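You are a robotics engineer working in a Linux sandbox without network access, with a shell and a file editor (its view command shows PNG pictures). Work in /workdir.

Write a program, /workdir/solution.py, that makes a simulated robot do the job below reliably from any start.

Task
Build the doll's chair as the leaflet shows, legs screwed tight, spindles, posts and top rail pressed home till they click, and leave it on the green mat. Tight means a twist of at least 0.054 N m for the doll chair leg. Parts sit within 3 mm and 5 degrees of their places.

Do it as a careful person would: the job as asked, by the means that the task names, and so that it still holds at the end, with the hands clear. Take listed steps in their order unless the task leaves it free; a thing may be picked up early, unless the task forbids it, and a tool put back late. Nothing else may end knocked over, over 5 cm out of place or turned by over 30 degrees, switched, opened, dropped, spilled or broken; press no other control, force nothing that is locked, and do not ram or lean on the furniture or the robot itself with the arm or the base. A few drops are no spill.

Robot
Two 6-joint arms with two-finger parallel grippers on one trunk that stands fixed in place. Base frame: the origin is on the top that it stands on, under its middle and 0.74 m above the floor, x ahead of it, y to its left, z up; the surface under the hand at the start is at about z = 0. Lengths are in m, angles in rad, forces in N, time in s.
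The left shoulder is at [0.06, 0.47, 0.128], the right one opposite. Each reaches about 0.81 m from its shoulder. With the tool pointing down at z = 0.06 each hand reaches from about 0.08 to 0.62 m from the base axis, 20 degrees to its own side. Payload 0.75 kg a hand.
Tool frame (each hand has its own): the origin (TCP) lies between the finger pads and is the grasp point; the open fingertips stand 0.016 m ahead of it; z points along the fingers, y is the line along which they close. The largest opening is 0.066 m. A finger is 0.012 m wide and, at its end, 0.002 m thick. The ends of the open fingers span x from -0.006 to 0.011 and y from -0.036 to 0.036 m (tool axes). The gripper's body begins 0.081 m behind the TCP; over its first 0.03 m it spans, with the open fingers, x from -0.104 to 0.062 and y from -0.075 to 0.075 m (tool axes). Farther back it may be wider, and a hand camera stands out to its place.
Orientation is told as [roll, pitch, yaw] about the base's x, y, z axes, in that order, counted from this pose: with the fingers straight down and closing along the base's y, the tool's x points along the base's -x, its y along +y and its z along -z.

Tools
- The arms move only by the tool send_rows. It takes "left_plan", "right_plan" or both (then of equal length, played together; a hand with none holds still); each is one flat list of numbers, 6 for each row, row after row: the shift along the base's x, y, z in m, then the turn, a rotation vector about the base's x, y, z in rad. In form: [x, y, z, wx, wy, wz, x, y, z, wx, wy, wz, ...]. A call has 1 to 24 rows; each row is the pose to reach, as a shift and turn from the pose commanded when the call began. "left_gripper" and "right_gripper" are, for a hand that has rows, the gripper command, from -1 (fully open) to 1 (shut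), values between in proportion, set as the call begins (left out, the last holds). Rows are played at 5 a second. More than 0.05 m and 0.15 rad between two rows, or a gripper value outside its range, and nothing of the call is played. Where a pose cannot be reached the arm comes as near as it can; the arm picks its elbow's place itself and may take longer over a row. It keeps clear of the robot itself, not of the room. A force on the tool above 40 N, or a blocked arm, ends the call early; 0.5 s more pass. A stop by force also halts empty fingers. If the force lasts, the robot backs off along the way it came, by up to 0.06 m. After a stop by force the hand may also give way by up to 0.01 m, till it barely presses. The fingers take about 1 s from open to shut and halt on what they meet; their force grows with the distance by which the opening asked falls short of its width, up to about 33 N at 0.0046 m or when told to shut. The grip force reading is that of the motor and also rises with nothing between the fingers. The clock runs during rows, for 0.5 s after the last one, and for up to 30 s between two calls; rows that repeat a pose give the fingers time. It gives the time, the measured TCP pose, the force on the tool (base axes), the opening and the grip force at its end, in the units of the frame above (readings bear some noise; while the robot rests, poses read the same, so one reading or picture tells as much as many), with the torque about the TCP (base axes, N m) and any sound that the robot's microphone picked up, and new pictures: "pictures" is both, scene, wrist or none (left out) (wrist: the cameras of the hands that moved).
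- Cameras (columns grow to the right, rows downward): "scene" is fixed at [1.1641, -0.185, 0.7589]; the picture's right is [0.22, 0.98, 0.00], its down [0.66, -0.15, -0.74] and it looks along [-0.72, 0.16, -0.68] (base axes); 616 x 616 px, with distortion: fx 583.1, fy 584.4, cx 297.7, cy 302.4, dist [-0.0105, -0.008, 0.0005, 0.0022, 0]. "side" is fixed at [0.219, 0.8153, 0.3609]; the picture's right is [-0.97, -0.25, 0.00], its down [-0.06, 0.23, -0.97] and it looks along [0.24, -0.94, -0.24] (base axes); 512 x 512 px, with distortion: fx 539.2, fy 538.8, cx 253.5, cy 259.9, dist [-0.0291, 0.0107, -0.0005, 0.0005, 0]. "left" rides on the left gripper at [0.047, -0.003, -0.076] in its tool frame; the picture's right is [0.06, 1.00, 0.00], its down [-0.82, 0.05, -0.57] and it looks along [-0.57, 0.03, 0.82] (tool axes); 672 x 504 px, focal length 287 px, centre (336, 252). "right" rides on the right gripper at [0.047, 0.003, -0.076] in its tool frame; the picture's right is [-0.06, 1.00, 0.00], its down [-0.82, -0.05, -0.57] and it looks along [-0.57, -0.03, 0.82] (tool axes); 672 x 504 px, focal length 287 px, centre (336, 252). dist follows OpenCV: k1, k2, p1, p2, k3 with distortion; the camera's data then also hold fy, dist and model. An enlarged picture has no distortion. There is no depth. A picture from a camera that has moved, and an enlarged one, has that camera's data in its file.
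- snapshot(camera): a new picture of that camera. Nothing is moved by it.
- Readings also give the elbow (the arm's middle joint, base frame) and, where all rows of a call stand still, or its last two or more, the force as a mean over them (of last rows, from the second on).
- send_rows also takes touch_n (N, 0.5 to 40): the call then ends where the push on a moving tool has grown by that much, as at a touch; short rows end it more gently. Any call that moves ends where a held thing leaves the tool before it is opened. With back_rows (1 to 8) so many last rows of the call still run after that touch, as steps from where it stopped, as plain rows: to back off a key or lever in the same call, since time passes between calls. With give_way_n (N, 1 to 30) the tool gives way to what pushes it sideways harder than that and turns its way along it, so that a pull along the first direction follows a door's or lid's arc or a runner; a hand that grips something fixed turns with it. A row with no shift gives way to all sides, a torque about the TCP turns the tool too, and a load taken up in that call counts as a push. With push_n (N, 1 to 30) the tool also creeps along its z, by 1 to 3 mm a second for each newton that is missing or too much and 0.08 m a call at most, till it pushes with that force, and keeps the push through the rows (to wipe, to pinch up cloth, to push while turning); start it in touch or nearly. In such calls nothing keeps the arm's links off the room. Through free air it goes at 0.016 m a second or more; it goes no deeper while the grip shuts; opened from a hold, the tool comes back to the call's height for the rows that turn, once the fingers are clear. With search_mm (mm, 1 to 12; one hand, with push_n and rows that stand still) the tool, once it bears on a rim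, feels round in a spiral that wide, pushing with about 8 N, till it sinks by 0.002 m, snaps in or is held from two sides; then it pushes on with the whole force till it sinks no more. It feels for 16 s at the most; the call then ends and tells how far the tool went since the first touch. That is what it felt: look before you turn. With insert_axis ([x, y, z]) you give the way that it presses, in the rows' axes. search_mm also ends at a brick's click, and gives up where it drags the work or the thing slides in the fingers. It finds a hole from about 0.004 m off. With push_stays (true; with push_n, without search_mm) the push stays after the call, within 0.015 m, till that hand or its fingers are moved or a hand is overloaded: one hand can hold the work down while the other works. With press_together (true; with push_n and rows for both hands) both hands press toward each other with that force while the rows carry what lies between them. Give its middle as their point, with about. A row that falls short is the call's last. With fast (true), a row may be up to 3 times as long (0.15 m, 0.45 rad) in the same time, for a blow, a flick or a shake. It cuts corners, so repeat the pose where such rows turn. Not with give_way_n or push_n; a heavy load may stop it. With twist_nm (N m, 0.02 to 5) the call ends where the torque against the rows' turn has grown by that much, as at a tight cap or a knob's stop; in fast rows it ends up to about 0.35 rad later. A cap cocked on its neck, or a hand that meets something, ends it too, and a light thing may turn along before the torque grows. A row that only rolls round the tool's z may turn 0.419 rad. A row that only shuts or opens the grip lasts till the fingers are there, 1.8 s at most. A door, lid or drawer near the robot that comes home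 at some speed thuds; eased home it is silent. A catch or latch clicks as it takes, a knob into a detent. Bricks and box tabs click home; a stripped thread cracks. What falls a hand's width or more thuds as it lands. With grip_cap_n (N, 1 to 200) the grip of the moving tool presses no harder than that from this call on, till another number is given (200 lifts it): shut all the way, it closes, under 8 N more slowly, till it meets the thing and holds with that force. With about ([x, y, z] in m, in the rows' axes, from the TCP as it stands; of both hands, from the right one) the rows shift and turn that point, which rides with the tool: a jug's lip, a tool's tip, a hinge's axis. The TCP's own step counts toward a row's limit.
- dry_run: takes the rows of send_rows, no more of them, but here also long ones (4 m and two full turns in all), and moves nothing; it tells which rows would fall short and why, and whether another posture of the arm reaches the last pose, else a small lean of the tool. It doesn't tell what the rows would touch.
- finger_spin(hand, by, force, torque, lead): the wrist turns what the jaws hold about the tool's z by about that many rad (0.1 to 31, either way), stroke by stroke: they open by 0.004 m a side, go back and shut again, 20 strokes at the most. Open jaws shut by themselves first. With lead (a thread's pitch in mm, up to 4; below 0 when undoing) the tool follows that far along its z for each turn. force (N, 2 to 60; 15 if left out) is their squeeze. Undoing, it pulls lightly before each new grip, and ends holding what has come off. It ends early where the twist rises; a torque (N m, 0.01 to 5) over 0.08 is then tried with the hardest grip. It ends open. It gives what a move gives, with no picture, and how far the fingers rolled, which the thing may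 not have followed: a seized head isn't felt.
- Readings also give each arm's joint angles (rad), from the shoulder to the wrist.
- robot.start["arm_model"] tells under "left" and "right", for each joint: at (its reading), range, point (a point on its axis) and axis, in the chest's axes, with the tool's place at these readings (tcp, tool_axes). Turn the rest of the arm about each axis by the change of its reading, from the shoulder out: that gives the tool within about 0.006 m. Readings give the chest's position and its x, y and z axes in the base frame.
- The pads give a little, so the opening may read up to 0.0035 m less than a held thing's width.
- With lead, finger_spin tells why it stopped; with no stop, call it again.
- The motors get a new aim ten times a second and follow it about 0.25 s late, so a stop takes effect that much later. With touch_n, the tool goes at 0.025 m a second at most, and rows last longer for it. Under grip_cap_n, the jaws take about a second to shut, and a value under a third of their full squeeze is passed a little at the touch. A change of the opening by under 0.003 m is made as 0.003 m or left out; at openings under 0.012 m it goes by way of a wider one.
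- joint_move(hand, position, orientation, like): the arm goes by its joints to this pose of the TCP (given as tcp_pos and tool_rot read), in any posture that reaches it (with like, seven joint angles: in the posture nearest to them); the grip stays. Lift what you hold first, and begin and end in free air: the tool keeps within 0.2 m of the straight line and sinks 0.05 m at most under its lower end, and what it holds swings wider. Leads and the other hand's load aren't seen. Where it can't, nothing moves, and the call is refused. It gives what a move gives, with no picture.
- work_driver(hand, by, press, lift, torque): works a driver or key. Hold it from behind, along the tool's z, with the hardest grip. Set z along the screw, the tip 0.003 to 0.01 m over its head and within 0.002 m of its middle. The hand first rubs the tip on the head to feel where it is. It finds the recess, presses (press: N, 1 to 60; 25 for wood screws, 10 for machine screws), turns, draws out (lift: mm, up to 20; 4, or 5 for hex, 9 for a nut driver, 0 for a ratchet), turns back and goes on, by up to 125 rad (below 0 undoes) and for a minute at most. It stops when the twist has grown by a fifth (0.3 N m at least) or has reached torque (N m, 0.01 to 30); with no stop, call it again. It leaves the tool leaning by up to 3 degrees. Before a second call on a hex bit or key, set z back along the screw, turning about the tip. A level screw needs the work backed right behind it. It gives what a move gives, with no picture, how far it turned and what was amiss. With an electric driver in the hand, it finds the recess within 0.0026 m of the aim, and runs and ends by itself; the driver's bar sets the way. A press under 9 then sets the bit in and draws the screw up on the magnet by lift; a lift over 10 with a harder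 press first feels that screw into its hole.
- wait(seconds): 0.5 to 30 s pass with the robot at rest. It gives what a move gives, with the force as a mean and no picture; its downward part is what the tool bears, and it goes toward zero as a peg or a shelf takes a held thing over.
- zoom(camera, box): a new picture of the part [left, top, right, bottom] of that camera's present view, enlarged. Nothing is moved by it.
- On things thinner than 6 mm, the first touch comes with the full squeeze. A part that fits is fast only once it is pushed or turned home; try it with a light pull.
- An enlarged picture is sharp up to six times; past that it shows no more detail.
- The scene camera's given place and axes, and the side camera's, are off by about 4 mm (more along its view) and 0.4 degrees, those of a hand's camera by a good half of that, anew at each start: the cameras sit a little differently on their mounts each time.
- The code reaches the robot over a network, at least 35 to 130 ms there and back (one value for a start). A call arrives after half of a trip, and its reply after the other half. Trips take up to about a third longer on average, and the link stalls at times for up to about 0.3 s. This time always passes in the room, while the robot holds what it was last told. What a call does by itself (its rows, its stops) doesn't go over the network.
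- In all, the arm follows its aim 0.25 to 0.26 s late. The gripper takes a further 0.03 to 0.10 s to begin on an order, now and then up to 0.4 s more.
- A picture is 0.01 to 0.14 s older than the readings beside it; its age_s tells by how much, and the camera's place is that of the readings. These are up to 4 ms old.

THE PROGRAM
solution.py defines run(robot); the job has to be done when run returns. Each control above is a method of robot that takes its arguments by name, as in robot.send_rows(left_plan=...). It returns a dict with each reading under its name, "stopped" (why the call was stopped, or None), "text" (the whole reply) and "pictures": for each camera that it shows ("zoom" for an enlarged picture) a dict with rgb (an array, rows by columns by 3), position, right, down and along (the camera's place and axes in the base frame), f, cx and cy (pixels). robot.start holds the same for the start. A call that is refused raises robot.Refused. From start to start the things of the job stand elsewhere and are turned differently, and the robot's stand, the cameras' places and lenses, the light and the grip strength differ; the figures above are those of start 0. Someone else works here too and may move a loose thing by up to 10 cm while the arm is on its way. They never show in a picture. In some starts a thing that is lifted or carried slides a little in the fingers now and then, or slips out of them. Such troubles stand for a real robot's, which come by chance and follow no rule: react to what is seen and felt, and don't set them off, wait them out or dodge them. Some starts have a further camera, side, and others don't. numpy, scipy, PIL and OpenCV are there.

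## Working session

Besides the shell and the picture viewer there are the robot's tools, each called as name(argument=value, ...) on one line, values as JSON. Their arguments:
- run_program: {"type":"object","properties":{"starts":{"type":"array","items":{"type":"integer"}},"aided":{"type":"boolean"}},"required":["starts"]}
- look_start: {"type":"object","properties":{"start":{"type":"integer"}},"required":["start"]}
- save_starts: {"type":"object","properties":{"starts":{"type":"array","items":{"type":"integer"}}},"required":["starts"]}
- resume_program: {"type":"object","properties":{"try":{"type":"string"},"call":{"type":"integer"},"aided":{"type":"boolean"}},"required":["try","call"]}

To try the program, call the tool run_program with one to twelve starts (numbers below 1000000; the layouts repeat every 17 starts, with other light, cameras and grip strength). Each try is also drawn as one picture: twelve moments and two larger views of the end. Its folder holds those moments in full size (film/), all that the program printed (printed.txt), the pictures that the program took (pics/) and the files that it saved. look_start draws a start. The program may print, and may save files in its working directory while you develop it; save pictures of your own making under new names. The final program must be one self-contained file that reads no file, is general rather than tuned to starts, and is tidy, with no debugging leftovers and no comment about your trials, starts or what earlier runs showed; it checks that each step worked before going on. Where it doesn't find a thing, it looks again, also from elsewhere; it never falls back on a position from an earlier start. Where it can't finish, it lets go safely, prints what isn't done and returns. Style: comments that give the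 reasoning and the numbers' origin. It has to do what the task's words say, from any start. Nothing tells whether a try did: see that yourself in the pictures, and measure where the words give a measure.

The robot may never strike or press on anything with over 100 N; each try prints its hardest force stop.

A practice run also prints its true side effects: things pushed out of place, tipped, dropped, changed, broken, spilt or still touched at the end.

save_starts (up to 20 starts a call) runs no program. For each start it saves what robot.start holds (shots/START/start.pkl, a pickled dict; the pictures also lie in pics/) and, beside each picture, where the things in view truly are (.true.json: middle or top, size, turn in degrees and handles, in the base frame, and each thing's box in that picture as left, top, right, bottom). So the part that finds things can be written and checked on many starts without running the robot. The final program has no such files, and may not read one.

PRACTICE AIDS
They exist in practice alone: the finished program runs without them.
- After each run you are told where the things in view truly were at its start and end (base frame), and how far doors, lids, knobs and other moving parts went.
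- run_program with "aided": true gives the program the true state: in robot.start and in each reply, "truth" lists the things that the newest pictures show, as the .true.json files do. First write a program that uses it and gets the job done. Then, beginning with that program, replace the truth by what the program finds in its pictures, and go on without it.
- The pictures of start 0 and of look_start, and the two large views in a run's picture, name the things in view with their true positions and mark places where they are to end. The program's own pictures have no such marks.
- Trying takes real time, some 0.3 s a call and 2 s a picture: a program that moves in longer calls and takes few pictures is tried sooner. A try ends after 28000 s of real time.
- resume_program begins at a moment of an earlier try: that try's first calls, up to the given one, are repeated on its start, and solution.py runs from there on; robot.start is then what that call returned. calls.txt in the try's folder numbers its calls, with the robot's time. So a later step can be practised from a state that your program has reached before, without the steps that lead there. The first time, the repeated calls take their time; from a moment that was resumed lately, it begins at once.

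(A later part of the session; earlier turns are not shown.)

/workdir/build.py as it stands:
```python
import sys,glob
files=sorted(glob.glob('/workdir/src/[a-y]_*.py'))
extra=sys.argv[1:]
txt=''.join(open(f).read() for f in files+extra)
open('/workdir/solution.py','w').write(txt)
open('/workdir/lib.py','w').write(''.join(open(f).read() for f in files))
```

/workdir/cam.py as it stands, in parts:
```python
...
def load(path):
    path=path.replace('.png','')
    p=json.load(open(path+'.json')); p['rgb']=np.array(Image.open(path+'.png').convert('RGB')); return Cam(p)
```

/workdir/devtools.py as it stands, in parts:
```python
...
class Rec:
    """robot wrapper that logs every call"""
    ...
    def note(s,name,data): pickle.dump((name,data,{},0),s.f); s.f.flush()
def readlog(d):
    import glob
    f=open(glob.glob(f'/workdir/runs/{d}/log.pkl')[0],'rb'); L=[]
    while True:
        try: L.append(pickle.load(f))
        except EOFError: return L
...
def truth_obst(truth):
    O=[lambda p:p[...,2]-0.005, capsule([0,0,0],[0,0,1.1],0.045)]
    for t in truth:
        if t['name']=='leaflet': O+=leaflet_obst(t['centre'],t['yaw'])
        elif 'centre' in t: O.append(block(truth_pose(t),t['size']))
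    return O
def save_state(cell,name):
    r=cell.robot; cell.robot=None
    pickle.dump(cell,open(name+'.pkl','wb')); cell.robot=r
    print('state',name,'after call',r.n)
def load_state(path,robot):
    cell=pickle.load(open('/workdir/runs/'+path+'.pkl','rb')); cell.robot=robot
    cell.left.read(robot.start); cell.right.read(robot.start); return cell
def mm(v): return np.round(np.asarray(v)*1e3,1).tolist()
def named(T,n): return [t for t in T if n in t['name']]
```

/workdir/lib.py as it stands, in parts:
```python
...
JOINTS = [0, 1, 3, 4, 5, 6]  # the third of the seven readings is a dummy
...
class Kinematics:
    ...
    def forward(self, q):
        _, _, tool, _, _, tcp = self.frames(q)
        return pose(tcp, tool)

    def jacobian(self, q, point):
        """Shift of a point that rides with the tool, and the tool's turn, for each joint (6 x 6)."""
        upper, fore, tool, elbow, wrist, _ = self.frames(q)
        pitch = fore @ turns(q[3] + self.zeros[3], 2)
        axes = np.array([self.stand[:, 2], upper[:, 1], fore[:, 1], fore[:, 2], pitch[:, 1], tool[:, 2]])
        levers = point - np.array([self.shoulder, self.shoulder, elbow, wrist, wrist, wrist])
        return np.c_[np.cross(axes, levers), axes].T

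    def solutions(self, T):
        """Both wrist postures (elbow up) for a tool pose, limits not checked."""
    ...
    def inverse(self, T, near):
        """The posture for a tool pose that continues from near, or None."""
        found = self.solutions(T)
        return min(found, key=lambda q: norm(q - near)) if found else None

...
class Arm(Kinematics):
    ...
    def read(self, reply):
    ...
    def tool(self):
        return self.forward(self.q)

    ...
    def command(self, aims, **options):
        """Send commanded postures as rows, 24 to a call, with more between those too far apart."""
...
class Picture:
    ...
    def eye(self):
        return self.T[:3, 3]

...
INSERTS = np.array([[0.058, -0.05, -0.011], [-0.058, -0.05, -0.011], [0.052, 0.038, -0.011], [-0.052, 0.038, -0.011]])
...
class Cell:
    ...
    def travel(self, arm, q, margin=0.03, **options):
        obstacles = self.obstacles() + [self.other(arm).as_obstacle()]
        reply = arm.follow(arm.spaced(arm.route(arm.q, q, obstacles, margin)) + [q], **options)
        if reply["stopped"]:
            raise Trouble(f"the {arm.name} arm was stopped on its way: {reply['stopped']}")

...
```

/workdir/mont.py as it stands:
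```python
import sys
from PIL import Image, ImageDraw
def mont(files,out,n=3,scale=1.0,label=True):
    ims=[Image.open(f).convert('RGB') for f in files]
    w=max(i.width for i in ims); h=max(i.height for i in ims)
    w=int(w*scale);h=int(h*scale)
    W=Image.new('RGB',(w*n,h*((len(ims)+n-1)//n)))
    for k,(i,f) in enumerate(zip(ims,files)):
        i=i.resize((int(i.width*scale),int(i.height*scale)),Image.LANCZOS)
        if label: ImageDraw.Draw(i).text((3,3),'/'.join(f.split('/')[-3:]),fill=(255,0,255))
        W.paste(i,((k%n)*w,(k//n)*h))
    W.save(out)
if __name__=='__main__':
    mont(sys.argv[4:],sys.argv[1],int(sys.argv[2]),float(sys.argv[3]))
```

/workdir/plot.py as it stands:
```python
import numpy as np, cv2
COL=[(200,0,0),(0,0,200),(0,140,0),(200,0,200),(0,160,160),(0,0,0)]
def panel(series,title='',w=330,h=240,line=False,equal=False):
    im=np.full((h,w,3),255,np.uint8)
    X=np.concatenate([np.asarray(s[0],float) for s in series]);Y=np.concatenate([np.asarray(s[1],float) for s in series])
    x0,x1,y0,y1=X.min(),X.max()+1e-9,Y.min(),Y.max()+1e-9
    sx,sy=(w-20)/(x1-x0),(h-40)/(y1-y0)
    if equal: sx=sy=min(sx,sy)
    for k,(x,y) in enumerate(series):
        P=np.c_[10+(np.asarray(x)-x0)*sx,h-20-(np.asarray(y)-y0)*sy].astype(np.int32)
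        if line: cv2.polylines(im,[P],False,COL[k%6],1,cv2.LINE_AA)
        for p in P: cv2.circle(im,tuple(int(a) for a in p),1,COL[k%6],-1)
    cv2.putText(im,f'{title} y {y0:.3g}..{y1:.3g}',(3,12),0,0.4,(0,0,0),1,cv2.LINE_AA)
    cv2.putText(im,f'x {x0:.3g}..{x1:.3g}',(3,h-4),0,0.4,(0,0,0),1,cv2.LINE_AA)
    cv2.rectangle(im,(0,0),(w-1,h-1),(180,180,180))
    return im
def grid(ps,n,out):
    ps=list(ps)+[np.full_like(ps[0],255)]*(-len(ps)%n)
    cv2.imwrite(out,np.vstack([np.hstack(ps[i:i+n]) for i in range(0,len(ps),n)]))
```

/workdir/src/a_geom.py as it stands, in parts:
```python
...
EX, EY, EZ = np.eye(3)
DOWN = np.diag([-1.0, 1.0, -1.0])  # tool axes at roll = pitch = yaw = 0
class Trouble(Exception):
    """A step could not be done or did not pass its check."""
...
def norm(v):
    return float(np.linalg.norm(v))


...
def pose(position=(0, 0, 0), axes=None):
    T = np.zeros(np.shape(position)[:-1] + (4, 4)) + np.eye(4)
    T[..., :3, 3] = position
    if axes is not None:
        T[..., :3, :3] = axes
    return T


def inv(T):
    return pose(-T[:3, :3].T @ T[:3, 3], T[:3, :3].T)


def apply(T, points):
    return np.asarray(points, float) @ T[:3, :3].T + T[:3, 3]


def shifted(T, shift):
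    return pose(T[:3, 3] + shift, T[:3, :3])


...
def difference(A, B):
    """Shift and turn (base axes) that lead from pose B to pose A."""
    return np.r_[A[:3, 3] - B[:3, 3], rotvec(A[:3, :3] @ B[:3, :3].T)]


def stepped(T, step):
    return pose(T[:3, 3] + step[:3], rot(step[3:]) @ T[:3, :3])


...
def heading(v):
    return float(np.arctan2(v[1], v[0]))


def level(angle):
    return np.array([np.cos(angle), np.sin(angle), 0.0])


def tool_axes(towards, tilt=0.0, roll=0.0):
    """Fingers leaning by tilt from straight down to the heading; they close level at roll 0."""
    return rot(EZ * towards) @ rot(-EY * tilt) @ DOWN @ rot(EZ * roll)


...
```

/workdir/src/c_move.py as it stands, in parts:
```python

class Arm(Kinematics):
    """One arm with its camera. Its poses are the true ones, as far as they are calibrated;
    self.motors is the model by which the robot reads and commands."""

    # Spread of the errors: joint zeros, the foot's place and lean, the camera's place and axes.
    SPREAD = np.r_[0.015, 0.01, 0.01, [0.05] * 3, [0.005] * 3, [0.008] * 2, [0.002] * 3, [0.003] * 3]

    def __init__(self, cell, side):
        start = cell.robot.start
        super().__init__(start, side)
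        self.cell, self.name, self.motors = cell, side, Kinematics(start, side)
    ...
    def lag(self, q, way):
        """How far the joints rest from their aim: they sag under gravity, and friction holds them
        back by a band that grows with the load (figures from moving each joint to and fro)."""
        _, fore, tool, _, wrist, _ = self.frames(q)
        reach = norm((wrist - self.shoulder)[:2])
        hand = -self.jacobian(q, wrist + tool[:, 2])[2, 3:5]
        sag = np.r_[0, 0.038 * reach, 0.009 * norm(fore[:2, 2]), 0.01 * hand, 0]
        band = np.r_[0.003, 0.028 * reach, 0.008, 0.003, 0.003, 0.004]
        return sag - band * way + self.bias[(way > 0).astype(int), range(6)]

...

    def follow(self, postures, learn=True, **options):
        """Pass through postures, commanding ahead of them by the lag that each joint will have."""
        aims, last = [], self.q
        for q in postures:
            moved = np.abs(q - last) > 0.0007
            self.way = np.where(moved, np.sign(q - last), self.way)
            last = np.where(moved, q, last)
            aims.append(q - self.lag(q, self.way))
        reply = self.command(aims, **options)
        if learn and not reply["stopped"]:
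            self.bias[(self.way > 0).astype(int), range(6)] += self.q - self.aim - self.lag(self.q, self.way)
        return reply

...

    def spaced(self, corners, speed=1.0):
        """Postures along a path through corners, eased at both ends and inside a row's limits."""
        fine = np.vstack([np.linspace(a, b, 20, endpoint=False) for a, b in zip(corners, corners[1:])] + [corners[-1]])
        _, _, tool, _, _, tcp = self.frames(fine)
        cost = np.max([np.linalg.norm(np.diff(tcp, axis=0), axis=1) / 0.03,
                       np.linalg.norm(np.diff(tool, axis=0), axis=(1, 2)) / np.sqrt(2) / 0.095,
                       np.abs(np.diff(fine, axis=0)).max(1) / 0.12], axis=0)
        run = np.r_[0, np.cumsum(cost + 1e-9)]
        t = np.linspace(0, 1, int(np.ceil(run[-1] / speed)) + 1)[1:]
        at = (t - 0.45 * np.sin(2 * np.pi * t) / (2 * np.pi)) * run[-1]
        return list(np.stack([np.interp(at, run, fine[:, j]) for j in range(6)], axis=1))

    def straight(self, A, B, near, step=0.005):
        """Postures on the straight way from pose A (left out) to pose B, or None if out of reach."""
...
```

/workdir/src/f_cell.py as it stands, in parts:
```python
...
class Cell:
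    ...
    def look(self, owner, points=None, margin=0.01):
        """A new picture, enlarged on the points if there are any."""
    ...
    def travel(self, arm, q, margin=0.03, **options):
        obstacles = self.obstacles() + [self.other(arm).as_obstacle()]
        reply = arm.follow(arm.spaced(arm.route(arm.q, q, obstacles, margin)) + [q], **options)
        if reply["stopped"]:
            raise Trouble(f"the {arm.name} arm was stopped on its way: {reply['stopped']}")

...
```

run_program(starts=[0,3], aided=true)

```text
start 0: the program ran to its end; ended at 257 s after 178 calls; force stops 0; side effects: none; picture: runs/009_start0/film.png
truly, at the start (base frame, m): green mat top [0.434, -0.086, 0.005], turned 139.0 degrees; doll chair seat middle [0.434, -0.086, 0.016], turned 139.0 degrees; doll chair leg middle [0.743, -0.251, 0.074], turned 139.0 degrees; doll chair leg middle [0.675, -0.192, 0.074], turned 139.0 degrees; doll chair leg middle [0.694, -0.308, 0.074], turned 139.0 degrees; doll chair leg middle [0.626, -0.249, 0.074], turned 139.0 degrees; corner post middle [0.261, 0.074, 0.069], turned 145.0 degrees; thin spindle middle [0.325, 0.139, 0.069], turned 145.0 degrees; thin spindle middle [0.284, 0.167, 0.069], turned 145.0 degrees; thin spindle middle [0.212, 0.108, 0.069], turned 145.0 degrees; thin spindle middle [0.243, 0.196, 0.069], turned 145.0 degrees; thin spindle middle [0.202, 0.225, 0.069], turned 145.0 degrees; corner post middle [0.163, 0.142, 0.069], turned 145.0 degrees; top rail middle [0.602, -0.345, 0.021], turned 139.0 degrees; spindle tray middle [0.223, 0.124, 0.008], turned 145.0 degrees; leaflet middle [0.189, -0.297, 0.133], turned 144.0 degrees
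truly, at the end (base frame, m): green mat top [0.434, -0.086, 0.005], turned 139.0 degrees; doll chair seat middle [0.434, -0.086, 0.016], turned 139.0 degrees; doll chair leg middle [0.743, -0.251, 0.074], turned 139.0 degrees; doll chair leg middle [0.675, -0.192, 0.074], turned 139.0 degrees; doll chair leg middle [0.694, -0.308, 0.074], turned 139.0 degrees; doll chair leg middle [0.626, -0.249, 0.074], turned 139.0 degrees; corner post middle [0.261, 0.074, 0.069], turned 145.0 degrees; thin spindle middle [0.325, 0.139, 0.069], turned 145.0 degrees; thin spindle middle [0.284, 0.167, 0.069], turned 145.0 degrees; thin spindle middle [0.212, 0.108, 0.069], turned 145.0 degrees; thin spindle middle [0.243, 0.196, 0.069], turned 145.0 degrees; thin spindle middle [0.202, 0.225, 0.069], turned 145.0 degrees; corner post middle [0.163, 0.142, 0.069], turned 145.0 degrees; top rail middle [0.602, -0.345, 0.021], turned 139.0 degrees; green mat middle [0.434, -0.086, 0.003], turned 139.0 degrees; leg tray middle [0.653, -0.286, 0.008], turned 139.0 degrees
scene 4
left 10 [-0.2, 0.1, -0.4, 0.3, 0.8, 1.1, 0.8, -0.5, 0.2, 0.5, 0.1, -0.5, 1.2, -0.4, 1.3, 0.9, 0.8]
right 10 [-1.2, 0.4, -0.4, 1.3, 0.4, 0.2, 0.0, -0.8, -0.3, 0.8, -0.3, 0.3, -1.1, 0.3, -0.1, -0.5, -0.4]
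rms [0.1, 0.2, 0.6, 0.4, 1.0, 0.6, 2.2, 0.4, 0.9, 0.8, 0.7, 0.6, 0.9, 0.6, 0.7, 0.5, 0.7, 0.7, 1.2, 0.6, 0.4] seat [-1.0, 1.6, -6.7]
state cal after call 51
[(8, 1.1), (8, 0.7), (2, 0.2), (8, 2.0), (8, 0.8), (8, 0.8), (8, 0.9), (8, 1.0), (1, 0.4), (8, 1.4), (8, 0.8), (2, 0.4), (7, 0.3), (8, 1.5), (8, 0.7), (8, 2.2), (8, 1.1), (8, 1.0)]

start 3: the program ran to its end; ended at 264 s after 183 calls; force stops 0; side effects: none; picture: runs/009_start3/film.png
truly, at the start (base frame, m): green mat top [0.435, -0.071, 0.005], turned -62.0 degrees; doll chair seat middle [0.435, -0.071, 0.016], turned -62.0 degrees; doll chair leg middle [0.753, -0.268, 0.074], turned 136.0 degrees; doll chair leg middle [0.688, -0.205, 0.074], turned 136.0 degrees; doll chair leg middle [0.701, -0.322, 0.074], turned 136.0 degrees; doll chair leg middle [0.636, -0.259, 0.074], turned 136.0 degrees; corner post middle [0.247, 0.079, 0.069], turned 128.0 degrees; thin spindle middle [0.328, 0.122, 0.069], turned 128.0 degrees; thin spindle middle [0.297, 0.162, 0.069], turned 128.0 degrees; thin spindle middle [0.211, 0.127, 0.069], turned 128.0 degrees; thin spindle middle [0.267, 0.202, 0.069], turned 128.0 degrees; thin spindle middle [0.236, 0.241, 0.069], turned 128.0 degrees; corner post middle [0.174, 0.175, 0.069], turned 128.0 degrees; top rail middle [0.579, -0.38, 0.021], turned 124.0 degrees; leaflet middle [0.165, -0.247, 0.133], turned 126.0 degrees; green mat middle [0.435, -0.071, 0.003], turned -62.0 degrees
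truly, at the end (base frame, m): green mat top [0.435, -0.071, 0.005], turned -62.0 degrees; doll chair seat middle [0.435, -0.071, 0.016], turned -62.0 degrees; doll chair leg middle [0.753, -0.268, 0.074], turned 136.0 degrees; doll chair leg middle [0.688, -0.205, 0.074], turned 136.0 degrees; doll chair leg middle [0.701, -0.322, 0.074], turned 136.0 degrees; doll chair leg middle [0.636, -0.259, 0.074], turned 136.0 degrees; corner post middle [0.247, 0.079, 0.069], turned 128.0 degrees; thin spindle middle [0.328, 0.122, 0.069], turned 128.0 degrees; thin spindle middle [0.297, 0.162, 0.069], turned 128.0 degrees; thin spindle middle [0.211, 0.127, 0.069], turned 128.0 degrees; thin spindle middle [0.267, 0.202, 0.069], turned 128.0 degrees; thin spindle middle [0.236, 0.241, 0.069], turned 128.0 degrees; corner post middle [0.174, 0.175, 0.069], turned 128.0 degrees; top rail middle [0.579, -0.38, 0.021], turned 124.0 degrees; green mat middle [0.435, -0.071, 0.003], turned -62.0 degrees; spindle tray middle [0.227, 0.139, 0.008], turned 128.0 degrees
scene 4
left 10 [-1.2, -1.4, -0.3, 1.1, -0.4, 0.3, -0.5, 0.0, -0.0, 0.6, 2.0, 0.5, -0.4, -1.4, 0.7, -0.1, -0.1]
right 10 [0.8, 1.1, -0.7, -0.8, -0.1, 1.4, -0.1, 0.5, -0.3, 0.0, -0.9, -0.3, -0.2, 2.0, 0.5, 0.0, 0.2]
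rms [0.1, 0.2, 0.4, 0.9, 0.2, 0.5, 0.3, 0.4, 0.3, 0.7, 0.4, 0.6, 0.6, 0.3, 0.3, 0.3, 0.2, 0.3, 0.5, 0.2, 0.5] seat [1.2, -0.5, -4.8]
state cal after call 52
[(8, 3.1), (8, 1.0), (8, 1.1), (8, 0.4), (8, 1.5), (8, 3.4), (8, 1.1), (8, 1.6), (0, 0.4), (8, 0.7), (5, 0.4), (2, 0.3), (8, 1.0), (8, 1.8), (8, 1.9), (8, 1.6), (8, 2.2), (8, 1.4)]
```

```bash
cd /workdir; cat > an6.py <<'E'
from devtools import *
import sys
np.set_printoptions(precision=1,suppress=True,linewidth=200,floatmode='fixed')
d=sys.argv[1]
L=readlog(d); cell=pickle.load(open(f'runs/{d}/cal.pkl','rb')); R=cell.right
calls=0; cmd=None; g=None; shown=0
for n,k,r,_ in L[1:]:
    if n=='goal':
        g=R.inverse(k,R.q); shown+=1
        if shown in(1,4,6): print('goal',np.degrees(g))
        continue
    calls+=1
    if n=='joint_move' and k['hand']=='right': cmd=pose(k['position'],Rotation.from_euler('xyz',k['orientation']).as_matrix()@DOWN)
    if n=='send_rows' and 'right_plan' in k: cmd=stepped(cmd,np.array(k['right_plan'][-6:]))
    R.read(r)
    if g is not None and shown in (1,4,6):
        a=R.motors.inverse(cmd,R.q); coarse=np.array(r['right_joint angles'])[JOINTS]
        print('aim',(a-g)*1e3,'q',(R.q-g)*1e3,'coarse',(coarse-g)*1e3,'xyz',difference(R.tool,R.forward(g))[:3]*1e3)
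E
python3 an6.py 009_start3
```

```text
goal [45.6 29.3 58.3  2.5 92.7 -4.3]
aim [  1.4  -7.5 -13.5  -2.0   0.7  -7.1] q [-0.6  0.7  1.3  0.8 -0.8 -4.9] coarse [ 0.4  1.1  1.1  1.1 -1.1 -4.7] xyz [ 0.1 -0.2 -0.7]
aim [  2.1  -8.2 -14.8  -2.8   1.5   8.9] q [-0.2  0.6  1.1 -0.2  0.1  3.5] coarse [0.4 1.1 1.1 1.1 0.9 2.3] xyz [-0.0 -0.3 -0.6]
aim [  2.3  -8.8 -15.9  -2.6   1.4  -2.2] q [ 3.3 -0.5  2.1 -6.1 -1.3  3.7] coarse [ 3.4  1.1  0.1 -5.9  0.9  2.3] xyz [-0.4  0.2 -0.4]
aim [  4.5  -8.2 -18.0  -3.7   2.6  -5.9] q [ 3.1 -0.4  1.6 -4.0 -2.6 -0.4] coarse [ 3.4  1.1  0.1 -4.9 -1.1 -0.7] xyz [-0.4  0.7 -0.3]
aim [  1.4  -7.8 -19.7   0.3   5.2  -5.4] q [ 3.5  1.8 -2.4 -5.1  0.2 -2.9] coarse [ 3.4  1.1  0.1 -4.9 -1.1 -2.7] xyz [-0.2  0.9 -0.2]
aim [ -2.1 -31.6  -3.6   5.5   5.0   5.4] q [ 1.2 -2.2  6.4  0.5  0.8 -0.0] coarse [ 2.4 -0.9  3.1  1.1  2.9 -0.7] xyz [-1.5 -0.6 -0.8]
aim [ -3.3  -9.6 -17.3   4.9  -7.0   5.4] q [-0.4 -1.2 -3.9  2.6 -3.8  0.3] coarse [ 0.4 -1.9 -3.9  2.1 -4.1  1.3] xyz [0.8 1.3 1.8]
aim [ -2.9  -8.4 -10.0   3.6   4.2   5.1] q [-1.4 -0.1 -2.3  4.3 -3.5  4.4] coarse [-1.6  1.1 -3.9  4.1 -3.1  4.3] xyz [0.7 0.9 0.8]
goal [45.6 28.1 60.2  2.5 92.0 -4.3]
aim [ -0.0 -29.7 -11.4   4.1   2.9  -5.8] q [-1.6 -2.3  5.1  1.8 -2.5 -6.3] coarse [-1.3 -1.0  4.8  2.1 -1.7 -7.4] xyz [-0.1 -0.7 -0.4]
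aim [  1.5  -2.2 -25.0   1.2   7.0   1.0] q [-1.2  4.1 -6.1  2.2 -1.7 -5.9] coarse [-1.3  6.0 -9.2  2.1  0.3 -7.4] xyz [ 1.3  1.1 -0.2]
aim [  2.7 -27.4 -16.5  -1.0   8.7   6.9] q [ 1.1  3.7 -6.8 -1.1  3.8  4.5] coarse [ 0.7  6.0 -9.2 -0.9  7.3  4.6] xyz [0.3 0.7 0.2]
aim [ -2.0 -31.0  -9.7   2.2   5.4   0.5] q [ 1.2  3.4 -6.7 -1.1  3.9  4.6] coarse [ 0.7  4.0 -9.2 -0.9  7.3  4.6] xyz [0.2 0.7 0.3]
aim [ -3.2 -34.4  -3.0   3.3   1.5  -4.1] q [ 1.5  1.6 -3.4 -1.4  6.4  5.0] coarse [ 0.7 -0.0 -2.2 -0.9  7.3  4.6] xyz [-0.7 -0.1  0.2]
aim [ -4.7 -36.0   0.4   4.8  -4.9  -9.1] q [ 1.1 -3.9  7.4  0.2 -7.3 -5.9] coarse [ 0.7 -3.0  4.8  1.1 -5.7 -5.4] xyz [-0.5  0.3 -0.3]
aim [ -5.8  -6.3 -18.9   4.6   5.0   2.4] q [-2.5 -3.8  6.2  3.0 -4.2 -3.3] coarse [-1.3 -3.0  4.8  2.1 -3.7 -4.4] xyz [ 0.1 -0.8 -0.0]
aim [  1.6  -2.5 -25.1   0.2   9.2   5.7] q [-2.0 -1.1 -1.2  2.2 -1.8  3.3] coarse [-1.3 -1.0 -2.2  2.1 -1.7  2.6] xyz [0.8 0.0 0.9]
goal [45.8 26.8 62.9  2.5 90.7 -4.0]
aim [  1.7 -35.1  -2.6   2.0  -5.4   0.8] q [-1.4 -4.8  6.1  1.2 -6.3 -3.2] coarse [-0.7 -2.9  3.5  1.1 -4.5 -4.7] xyz [ 0.2 -0.4  0.5]
aim [ 3.1 -6.6 -7.0 -1.0  0.7  4.1] q [ 3.1 -3.6  5.4 -1.1 -2.1  0.4] coarse [ 3.3 -2.9  3.5 -0.9 -1.5 -1.7] xyz [-1.5  0.3  0.2]
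aim [ -1.7  -3.0 -12.4   0.7   2.9   3.7] q [ 1.4  4.2 -1.3  0.4  3.8  1.0] coarse [1.3 2.1 0.5 1.1 4.5 2.3] xyz [-0.8  0.3 -1.7]
aim [ -3.1 -30.3  -8.6   0.3   1.0  -3.3] q [ 1.5  2.1 -1.9  0.3  7.5  1.2] coarse [ 1.3  2.1 -3.5  1.1 10.5  2.3] xyz [-1.3 -0.2 -0.5]
aim [ -4.5 -32.4  -6.8  -0.0  -6.6  -4.5] q [-0.0 -0.2 -4.2 -1.1  3.1 -0.5] coarse [-0.7 -0.9 -3.5 -0.9  4.5  0.3] xyz [ 0.3 -0.0  1.4]
aim [ -4.5 -32.2  -2.6   1.1  -9.7  -4.0] q [ 0.6 -1.2 -2.4 -2.6 -4.0 -0.2] coarse [-0.7 -0.9 -3.5 -0.9 -2.5 -1.7] xyz [1.0 0.7 1.3]
aim [-5.1 -7.1 -0.2  3.7 -1.0 -3.8] q [-3.9  2.3  3.0  3.1  4.8 -2.2] coarse [-3.7  2.1  2.5  2.1  5.5 -2.7] xyz [-0.1 -1.9 -2.0]
aim [  0.1 -31.1 -11.2   0.1  -5.6   2.7] q [-2.5  2.2  0.2  0.7 -0.6 -1.1] coarse [-1.7  2.1 -1.5  1.1  0.5 -1.7] xyz [ 0.9 -0.6 -1.2]
aim [  -4.8 -176.9  341.3    3.4 -808.6   -7.6] q [  -2.8 -145.4  343.7    5.1 -799.2   -7.7] coarse [  -1.7 -143.9  342.5    4.1 -797.5   -8.7] xyz [49.5 50.5  0.8]
```

```bash
cd /workdir; cat > exp3.py <<'E'
import sys; sys.path.insert(0,'/workdir')
from devtools import *
Cell.obstacles=lambda s: truth_obst(s.things)
def run(robot):
    robot=Rec(robot); cell=load_state('009_start3/cal',robot); R=cell.right
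    h=heading(cell.seat[:3,3]-R.shoulder)
    G=pose(R.shoulder*[1,1,0]+level(h)*0.53+[0,0,0.17],tool_axes(h,0.5))
    cell.travel(R,R.solutions(G)[0])
    def step(d,n=1):
        r=R.command([R.aim+d]*n); robot.note('s',dict(aim=R.aim,q=R.q,coarse=np.array(r['right_joint angles'])[JOINTS]))
    for i in range(4): step(0)
    for j in (0,3,4,5):
        for s in (1,-1):
            for i in range(12): step(np.eye(6)[j]*s*0.002)
    J=np.linalg.inv(R.jacobian(R.q,R.tool[:3,3]))
    for j in (2,0):
      for s in (-1,1):
        for i in range(16): step(J[:,j]*s*0.001*(3 if j==2 and i<8 else 1))
E
python3 build.py exp3.py
```

```text
(no output)
```

resume_program(try="009_start3", call=52, aided=true)

```text
start 3: the program ran to its end; ended at 265 s after 166 calls; force stops 0; side effects: none; picture: runs/010_start3/film.png
truly, at the start (base frame, m): green mat top [0.435, -0.071, 0.005], turned -62.0 degrees; doll chair seat middle [0.435, -0.071, 0.016], turned -62.0 degrees; doll chair leg middle [0.753, -0.268, 0.074], turned 136.0 degrees; doll chair leg middle [0.688, -0.205, 0.074], turned 136.0 degrees; doll chair leg middle [0.701, -0.322, 0.074], turned 136.0 degrees; doll chair leg middle [0.636, -0.259, 0.074], turned 136.0 degrees; corner post middle [0.247, 0.079, 0.069], turned 128.0 degrees; thin spindle middle [0.328, 0.122, 0.069], turned 128.0 degrees; thin spindle middle [0.297, 0.162, 0.069], turned 128.0 degrees; thin spindle middle [0.211, 0.127, 0.069], turned 128.0 degrees; thin spindle middle [0.267, 0.202, 0.069], turned 128.0 degrees; thin spindle middle [0.236, 0.241, 0.069], turned 128.0 degrees; corner post middle [0.174, 0.175, 0.069], turned 128.0 degrees; top rail middle [0.579, -0.38, 0.021], turned 124.0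 degrees; leaflet middle [0.165, -0.247, 0.133], turned 126.0 degrees; green mat middle [0.435, -0.071, 0.003], turned -62.0 degrees
truly, at the end (base frame, m): green mat top [0.435, -0.071, 0.005], turned -62.0 degrees; doll chair seat middle [0.435, -0.071, 0.016], turned -62.0 degrees; doll chair leg middle [0.753, -0.268, 0.074], turned 136.0 degrees; doll chair leg middle [0.688, -0.205, 0.074], turned 136.0 degrees; doll chair leg middle [0.701, -0.322, 0.074], turned 136.0 degrees; doll chair leg middle [0.636, -0.259, 0.074], turned 136.0 degrees; corner post middle [0.247, 0.079, 0.069], turned 128.0 degrees; thin spindle middle [0.328, 0.122, 0.069], turned 128.0 degrees; thin spindle middle [0.297, 0.162, 0.069], turned 128.0 degrees; thin spindle middle [0.211, 0.127, 0.069], turned 128.0 degrees; thin spindle middle [0.267, 0.202, 0.069], turned 128.0 degrees; thin spindle middle [0.236, 0.241, 0.069], turned 128.0 degrees; corner post middle [0.174, 0.175, 0.069], turned 128.0 degrees; top rail middle [0.579, -0.38, 0.021], turned 124.0 degrees; green mat middle [0.435, -0.071, 0.003], turned -62.0 degrees; leaflet middle [0.165, -0.247, 0.133], turned 126.0 degrees
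```

```bash
cd /workdir; cat > an7.py <<'E'
from devtools import *
from plot import *
S=[k for n,k,r,_ in readlog('010_start3') if n=='s']
A=np.array([s['aim'] for s in S]); Q=np.array([s['q'] for s in S]); C=np.array([s['coarse'] for s in S]); t=np.arange(len(S))
grid([panel([(t,(A[:,j]-A[0,j])*1e3),(t,(Q[:,j]-A[0,j])*1e3)],f'j{j}',w=620,h=250,line=True) for j in range(6)],2,'view/a.png')
E
rm -f view/a.png; python3 an7.py
```

```text
(no output)
```

View /workdir/view/a.png

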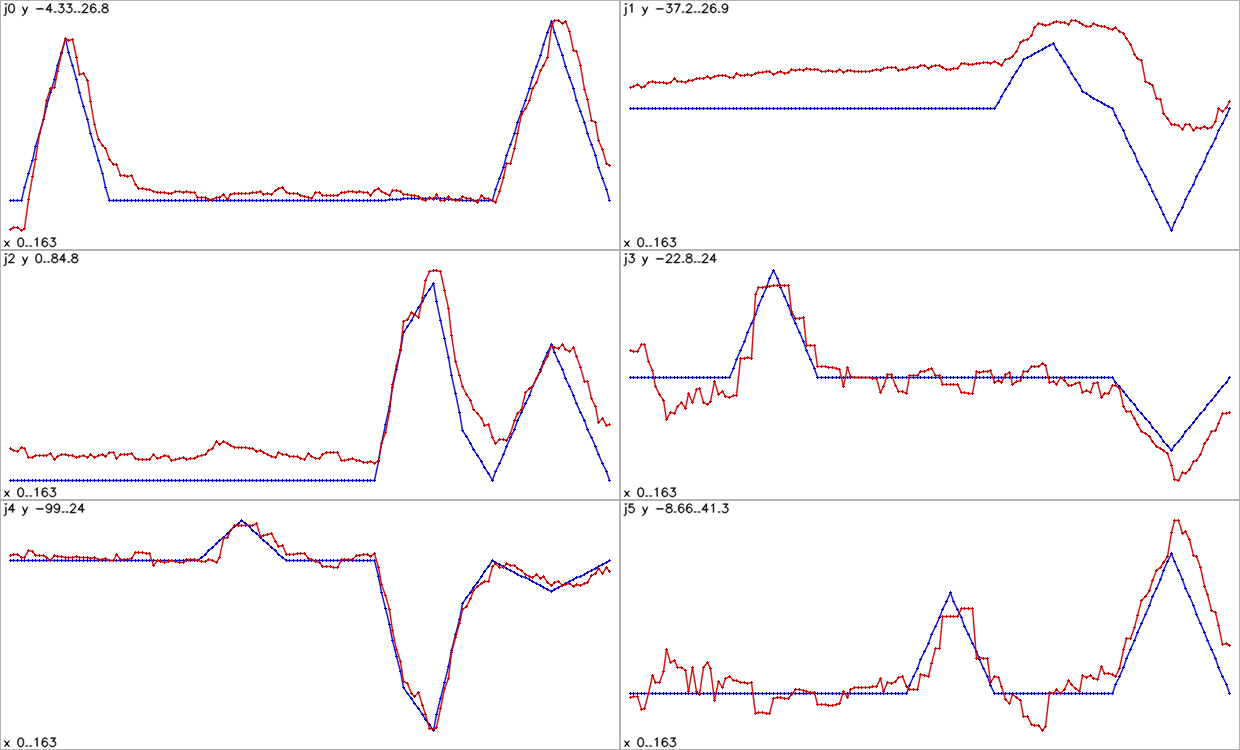

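```bash
cd /workdir; sed -i 's/r=R.command(\[R.aim+d\]\*n);/r=R.command([R.aim+d-np.array([0,0.008,0,0,0,0])*R.way,R.aim+d]);/; s/    for j in (2,0):/    for j in ():/' exp3.py; python3 build.py exp3.py; sed -i 's/010_start3/011_start3/' an7.py
```

```text
(no output)
```

resume_program(try="009_start3", call=52)

```text
start 3: the program ran to its end; ended at 232 s after 102 calls; force stops 0; side effects: none; picture: runs/011_start3/film.png
truly, at the start (base frame, m): green mat top [0.435, -0.071, 0.005], turned -62.0 degrees; doll chair seat middle [0.435, -0.071, 0.016], turned -62.0 degrees; doll chair leg middle [0.753, -0.268, 0.074], turned 136.0 degrees; doll chair leg middle [0.688, -0.205, 0.074], turned 136.0 degrees; doll chair leg middle [0.701, -0.322, 0.074], turned 136.0 degrees; doll chair leg middle [0.636, -0.259, 0.074], turned 136.0 degrees; corner post middle [0.247, 0.079, 0.069], turned 128.0 degrees; thin spindle middle [0.328, 0.122, 0.069], turned 128.0 degrees; thin spindle middle [0.297, 0.162, 0.069], turned 128.0 degrees; thin spindle middle [0.211, 0.127, 0.069], turned 128.0 degrees; thin spindle middle [0.267, 0.202, 0.069], turned 128.0 degrees; thin spindle middle [0.236, 0.241, 0.069], turned 128.0 degrees; corner post middle [0.174, 0.175, 0.069], turned 128.0 degrees; top rail middle [0.579, -0.38, 0.021], turned 124.0 degrees; leaflet middle [0.165, -0.247, 0.133], turned 126.0 degrees; green mat middle [0.435, -0.071, 0.003], turned -62.0 degrees
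truly, at the end (base frame, m): green mat top [0.435, -0.071, 0.005], turned -62.0 degrees; doll chair seat middle [0.435, -0.071, 0.016], turned -62.0 degrees; doll chair leg middle [0.753, -0.268, 0.074], turned 136.0 degrees; doll chair leg middle [0.688, -0.205, 0.074], turned 136.0 degrees; doll chair leg middle [0.701, -0.322, 0.074], turned 136.0 degrees; doll chair leg middle [0.636, -0.259, 0.074], turned 136.0 degrees; corner post middle [0.247, 0.079, 0.069], turned 128.0 degrees; thin spindle middle [0.328, 0.122, 0.069], turned 128.0 degrees; thin spindle middle [0.297, 0.162, 0.069], turned 128.0 degrees; thin spindle middle [0.211, 0.127, 0.069], turned 128.0 degrees; thin spindle middle [0.267, 0.202, 0.069], turned 128.0 degrees; thin spindle middle [0.236, 0.241, 0.069], turned 128.0 degrees; corner post middle [0.174, 0.175, 0.069], turned 128.0 degrees; top rail middle [0.579, -0.38, 0.021], turned 124.0 degrees; green mat middle [0.435, -0.071, 0.003], turned -62.0 degrees; leaflet middle [0.165, -0.247, 0.133], turned 126.0 degrees
```

```bash
cd /workdir; rm -f view/a.png; python3 an7.py
```

```text
(no output)
```

View /workdir/view/a.png

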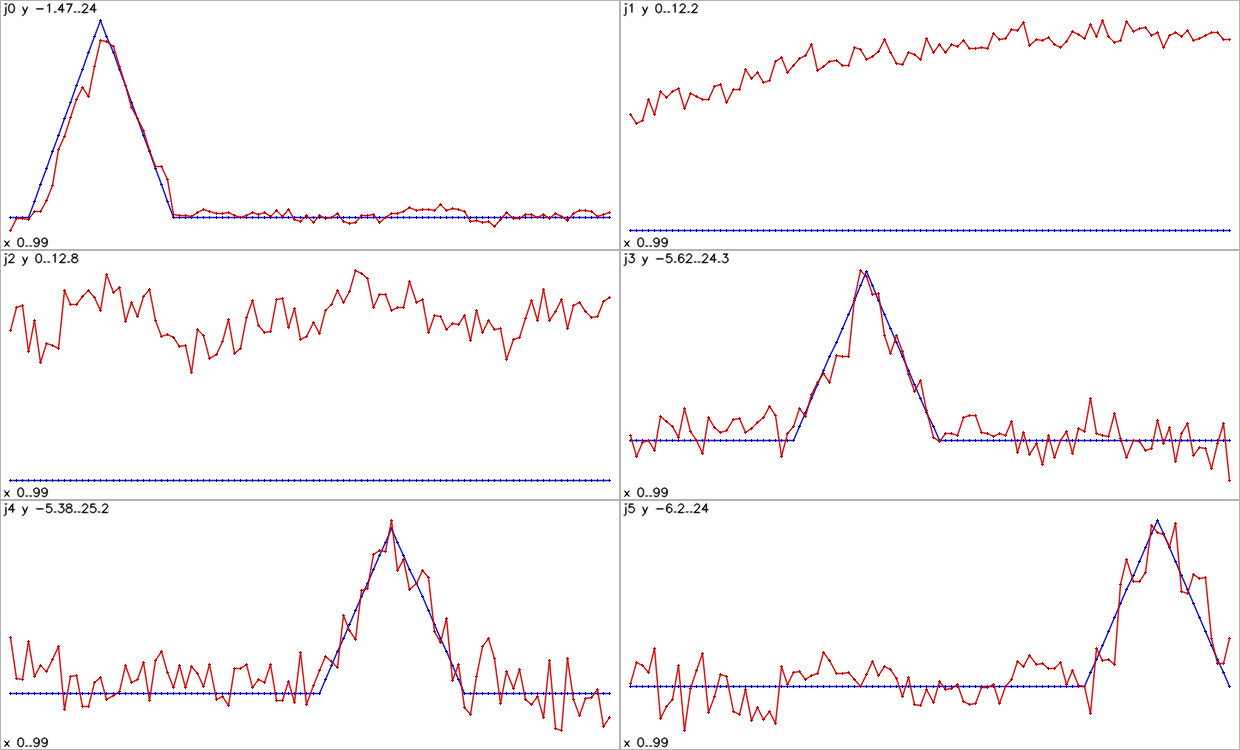

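```bash
cd /workdir
python3 - <<'E'
s=open('src/c_move.py').read()
i=s.index('    def follow'); j=s.index('    def spaced')
s=s[:i]+'''    def follow(self, postures, free=True, **options):
        """Pass through postures, commanding ahead of them by the lag that each joint will have.
        After a move through free air the lag that is left improves the model."""
        aims, last = [], self.q
        for q in postures:
            moved = np.abs(q - last) > 0.0007
            self.way = np.where(moved, np.sign(q - last), self.way)
            last = np.where(moved, q, last)
            aims.append(q - self.lag(q, self.way))
        if free:
            # The robot ignores steps under about 1 mm and 5 mrad. A last step that stays inside
            # the shoulder's friction band moves nothing, but makes it take up the exact aim.
            aims += [aims[-1] - [0, 0.008 * self.way[1], 0, 0, 0, 0], aims[-1]]
        reply = self.command(aims, **options)
        if free and not reply["stopped"]:
            left = self.q - self.aim - self.lag(self.q, self.way)
            self.bias[(self.way > 0).astype(int), range(6)] += left * STICKY
            self.bias += left * [0.6, 0, 0, 0.4, 0.4, 0.4]  # these scatter by 2 mrad: average them
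        return reply

    def settle(self, T, point=(0, 0, 0), tolerance=0.0006, tries=12):
        """Correct until a point of the tool frame is where the pose T has it; gives the level miss."""
        for attempt in range(tries + 1):
            at = apply(self.tool, point)
            miss = np.r_[apply(T, point) - at, difference(T, self.tool)[3:]]
            near = abs(miss[2]) < 2 * tolerance and norm(miss[3:]) < 0.012
            if attempt == tries or near and norm(miss[:2]) < tolerance:
                return norm(miss[:2])
            # The last bit is left to the joints that do not stick.
            used = ~STICKY if near and norm(miss[:2]) < 0.002 else np.ones(6, bool)
            weights = np.array([1, 1, 0.3, 0.04, 0.04, 0.04])
            step = np.linalg.lstsq(self.jacobian(self.q, at) * used * weights[:, None], miss * weights, rcond=1e-4)[0]
            self.follow([self.q + step])

    def grip(self, opening, force=200, rows=4):
        """Open to a width, or shut (0) with a force."""
        return self.command([self.aim] * rows, grip_cap_n=force,
                            **{self.name + "_gripper": float(np.clip(1 - opening / 0.033, -1, 1))})

'''+s[j:]
s=s.replace("band = np.r_[0.003, 0.028 * reach, 0.008, 0.003, 0.003, 0.004]","band = np.r_[0.001, 0.028 * reach, 0.007, 0, 0, 0]")
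s=s.replace("\n\nclass Arm(Kinematics)","\n\nSTICKY = np.array([0, 1, 1, 0, 0, 0], bool)  # shoulder and elbow have a wide friction band\n\n\nclass Arm(Kinematics)",1)
open('src/c_move.py','w').write(s)
s=open('src/f_cell.py').read()
s=s.replace("obstacles, margin)) + [q], **options)","obstacles, margin)), **options)")
open('src/f_cell.py','w').write(s)
E
cat >> devtools.py <<'E'
def show(r,a,tag=''):
    print(tag,'tcp',mm(a.tool[:3,3]),'F',a.force.tolist(),'w',a.opening,a.squeeze,'|',r['stopped'],'|',[l for l in r['text'].split('\n') if not l.startswith(('left','right','chest','t:'))])
def keep(p,name): cv2.imwrite(name+'.png',p.rgb[...,::-1].astype(np.uint8))
def line(a,A,B,step=0.005,**o):
    P=a.straight(A,B,a.q,step)
    if P is None: raise Trouble('unreachable')
    return a.follow(P,**o)
E
cat > exp4.py <<'E'
import sys; sys.path.insert(0,'/workdir')
from devtools import *
Cell.obstacles=lambda s: truth_obst(s.things)
def run(robot):
    robot=Rec(robot); cell=load_state('009_start3/cal',robot); R=cell.right; L=cell.left; R.bias*=0; L.bias*=0
    off=cell.seat[:3,3]-named(cell.things,'seat')[0]['centre']
    legs=sorted(named(cell.things,'chair leg'),key=lambda t:norm(np.array(t['centre'])-R.shoulder))
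    leg=legs[0]; c=np.array(leg['centre'])+off; top=np.r_[c[:2],0.14]
    h=heading(c-R.shoulder); tilt=0.7
    G=pose(top-[0,0,0.02],tool_axes(h,tilt)); P=G@pose([0,0,-0.06])
    cell.travel(R,R.solutions(P)[0],0.02); R.settle(P)
    keep(cell.look(R),'a0'); keep(cell.look(R,[top,top-0.13*EZ],0.02),'a1')
    line(R,P,G); n=robot.n; print(R.settle(G),robot.n-n)
    keep(cell.look(R,[top,top-0.13*EZ],0.02),'a2')
    r=R.grip(0,20,8); show(r,R,'grip')
    keep(cell.look(R,[top,top-0.13*EZ],0.02),'a3')
    U=shifted(G,[0,0,0.05]); r=line(R,G,U); show(r,R,'lift'); print(named(robot.truth,'chair leg'))
    tip=apply(inv(G),top-0.132*EZ)
    keep(cell.look(R,[apply(R.tool,tip)],0.02),'a4'); keep(cell.look(cell.scene,[apply(R.tool,tip),R.tool[:3,3]],0.03),'a5')
    cell.things=[t for t in cell.things if t is not leg]
    ins=min(apply(cell.seat,INSERTS),key=lambda p:norm(p-R.shoulder))
    ax=tool_axes(heading(ins-R.shoulder),tilt); H=pose(ins-ax@tip,ax)
    cell.travel(R,R.solutions(shifted(U,[0,0,0.04]))[0],0.01)
    cell.travel(R,R.solutions(shifted(H,[0,0,0.04]))[0],0.02)
    line(R,shifted(H,[0,0,0.04]),shifted(H,[0,0,0.005])); n=robot.n; print(R.settle(shifted(H,[0,0,0.005]),tip),robot.n-n)
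    keep(cell.look(R,[ins],0.02),'a6'); keep(cell.look(cell.scene,[ins],0.03),'a7'); print(named(robot.truth,'chair leg'),mm(ins-off))
    cell.H,cell.tip,cell.ins=H,tip,ins
    save_state(cell,'hover')
E
python3 build.py exp4.py
```

```text
(no output)
```

resume_program(try="009_start3", call=52, aided=true)

```text
start 3: the program ran to its end; ended at 172 s after 38 calls; force stops 0; side effects: doll leg3 is still touched; picture: runs/012_start3/film.png
truly, at the start (base frame, m): green mat top [0.435, -0.071, 0.005], turned -62.0 degrees; doll chair seat middle [0.435, -0.071, 0.016], turned -62.0 degrees; doll chair leg middle [0.753, -0.268, 0.074], turned 136.0 degrees; doll chair leg middle [0.688, -0.205, 0.074], turned 136.0 degrees; doll chair leg middle [0.701, -0.322, 0.074], turned 136.0 degrees; doll chair leg middle [0.636, -0.259, 0.074], turned 136.0 degrees; corner post middle [0.247, 0.079, 0.069], turned 128.0 degrees; thin spindle middle [0.328, 0.122, 0.069], turned 128.0 degrees; thin spindle middle [0.297, 0.162, 0.069], turned 128.0 degrees; thin spindle middle [0.211, 0.127, 0.069], turned 128.0 degrees; thin spindle middle [0.267, 0.202, 0.069], turned 128.0 degrees; thin spindle middle [0.236, 0.241, 0.069], turned 128.0 degrees; corner post middle [0.174, 0.175, 0.069], turned 128.0 degrees; top rail middle [0.579, -0.38, 0.021], turned 124.0 degrees; leaflet middle [0.165, -0.247, 0.133], turned 126.0 degrees; green mat middle [0.435, -0.071, 0.003], turned -62.0 degrees
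truly, at the end (base frame, m): green mat top [0.435, -0.071, 0.005], turned -62.0 degrees; doll chair seat middle [0.435, -0.071, 0.016], turned -62.0 degrees; doll chair leg middle [0.753, -0.268, 0.074], turned 136.0 degrees; doll chair leg middle [0.688, -0.205, 0.074], turned 136.0 degrees; doll chair leg middle [0.701, -0.322, 0.074], turned 136.0 degrees; doll chair leg middle [0.426, -0.136, 0.096], turned 157.0 degrees; corner post middle [0.247, 0.079, 0.069], turned 128.0 degrees; thin spindle middle [0.328, 0.122, 0.069], turned 128.0 degrees; thin spindle middle [0.297, 0.162, 0.069], turned 128.0 degrees; thin spindle middle [0.211, 0.127, 0.069], turned 128.0 degrees; thin spindle middle [0.267, 0.202, 0.069], turned 128.0 degrees; thin spindle middle [0.236, 0.241, 0.069], turned 128.0 degrees; corner post middle [0.174, 0.175, 0.069], turned 128.0 degrees; top rail middle [0.579, -0.38, 0.021], turned 124.0 degrees; green mat middle [0.435, -0.071, 0.003], turned -62.0 degrees; leaflet middle [0.165, -0.247, 0.133], turned 126.0 degrees
5.245717993663253e-05 8
grip tcp [637.9, -258.1, 123.2] F [7.9, 2.9, -0.4] w 0.0157 18.0 | None | []
lift tcp [636.4, -259.1, 169.6] F [0.9, 1.0, -4.1] w 0.0157 18.5 | None | []
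[{'name': 'doll chair leg', 'centre': [0.753, -0.268, 0.074], 'size': [0.022, 0.022, 0.132], 'yaw': 136.0, 'tilt': 180, 'foot_top_z': [0.008, 0.14]}, {'name': 'doll chair leg', 'centre': [0.688, -0.205, 0.074], 'size': [0.022, 0.022, 0.132], 'yaw': 136.0, 'tilt': 180, 'foot_top_z': [0.008, 0.14]}, {'name': 'doll chair leg', 'centre': [0.701, -0.322, 0.074], 'size': [0.022, 0.022, 0.132], 'yaw': 136.0, 'tilt': 180, 'foot_top_z': [0.008, 0.14]}, {'name': 'doll chair leg', 'centre': [0.635, -0.26, 0.122], 'size': [0.022, 0.022, 0.132], 'yaw': 135.0, 'tilt': 179, 'foot_top_z': [0.056, 0.188]}]
0.0004094561029737532 11
[{'name': 'doll chair leg', 'centre': [0.753, -0.268, 0.074], 'size': [0.022, 0.022, 0.132], 'yaw': 136.0, 'tilt': 180, 'foot_top_z': [0.008, 0.14]}, {'name': 'doll chair leg', 'centre': [0.688, -0.205, 0.074], 'size': [0.022, 0.022, 0.132], 'yaw': 136.0, 'tilt': 180, 'foot_top_z': [0.008, 0.14]}, {'name': 'doll chair leg', 'centre': [0.701, -0.322, 0.074], 'size': [0.022, 0.022, 0.132], 'yaw': 136.0, 'tilt': 180, 'foot_top_z': [0.008, 0.14]}, {'name': 'doll chair leg', 'centre': [0.426, -0.136, 0.096], 'size': [0.022, 0.022, 0.132], 'yaw': 157.0, 'tilt': 180, 'foot_top_z': [0.03, 0.162]}] [425.6, -134.7, 27.0]
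state hover after call 38
```

```bash
cd /workdir; rm -f view/a.png; python3 mont.py view/a.png 4 0.55 runs/012_start3/a?.png
```

```text
(no output)
```

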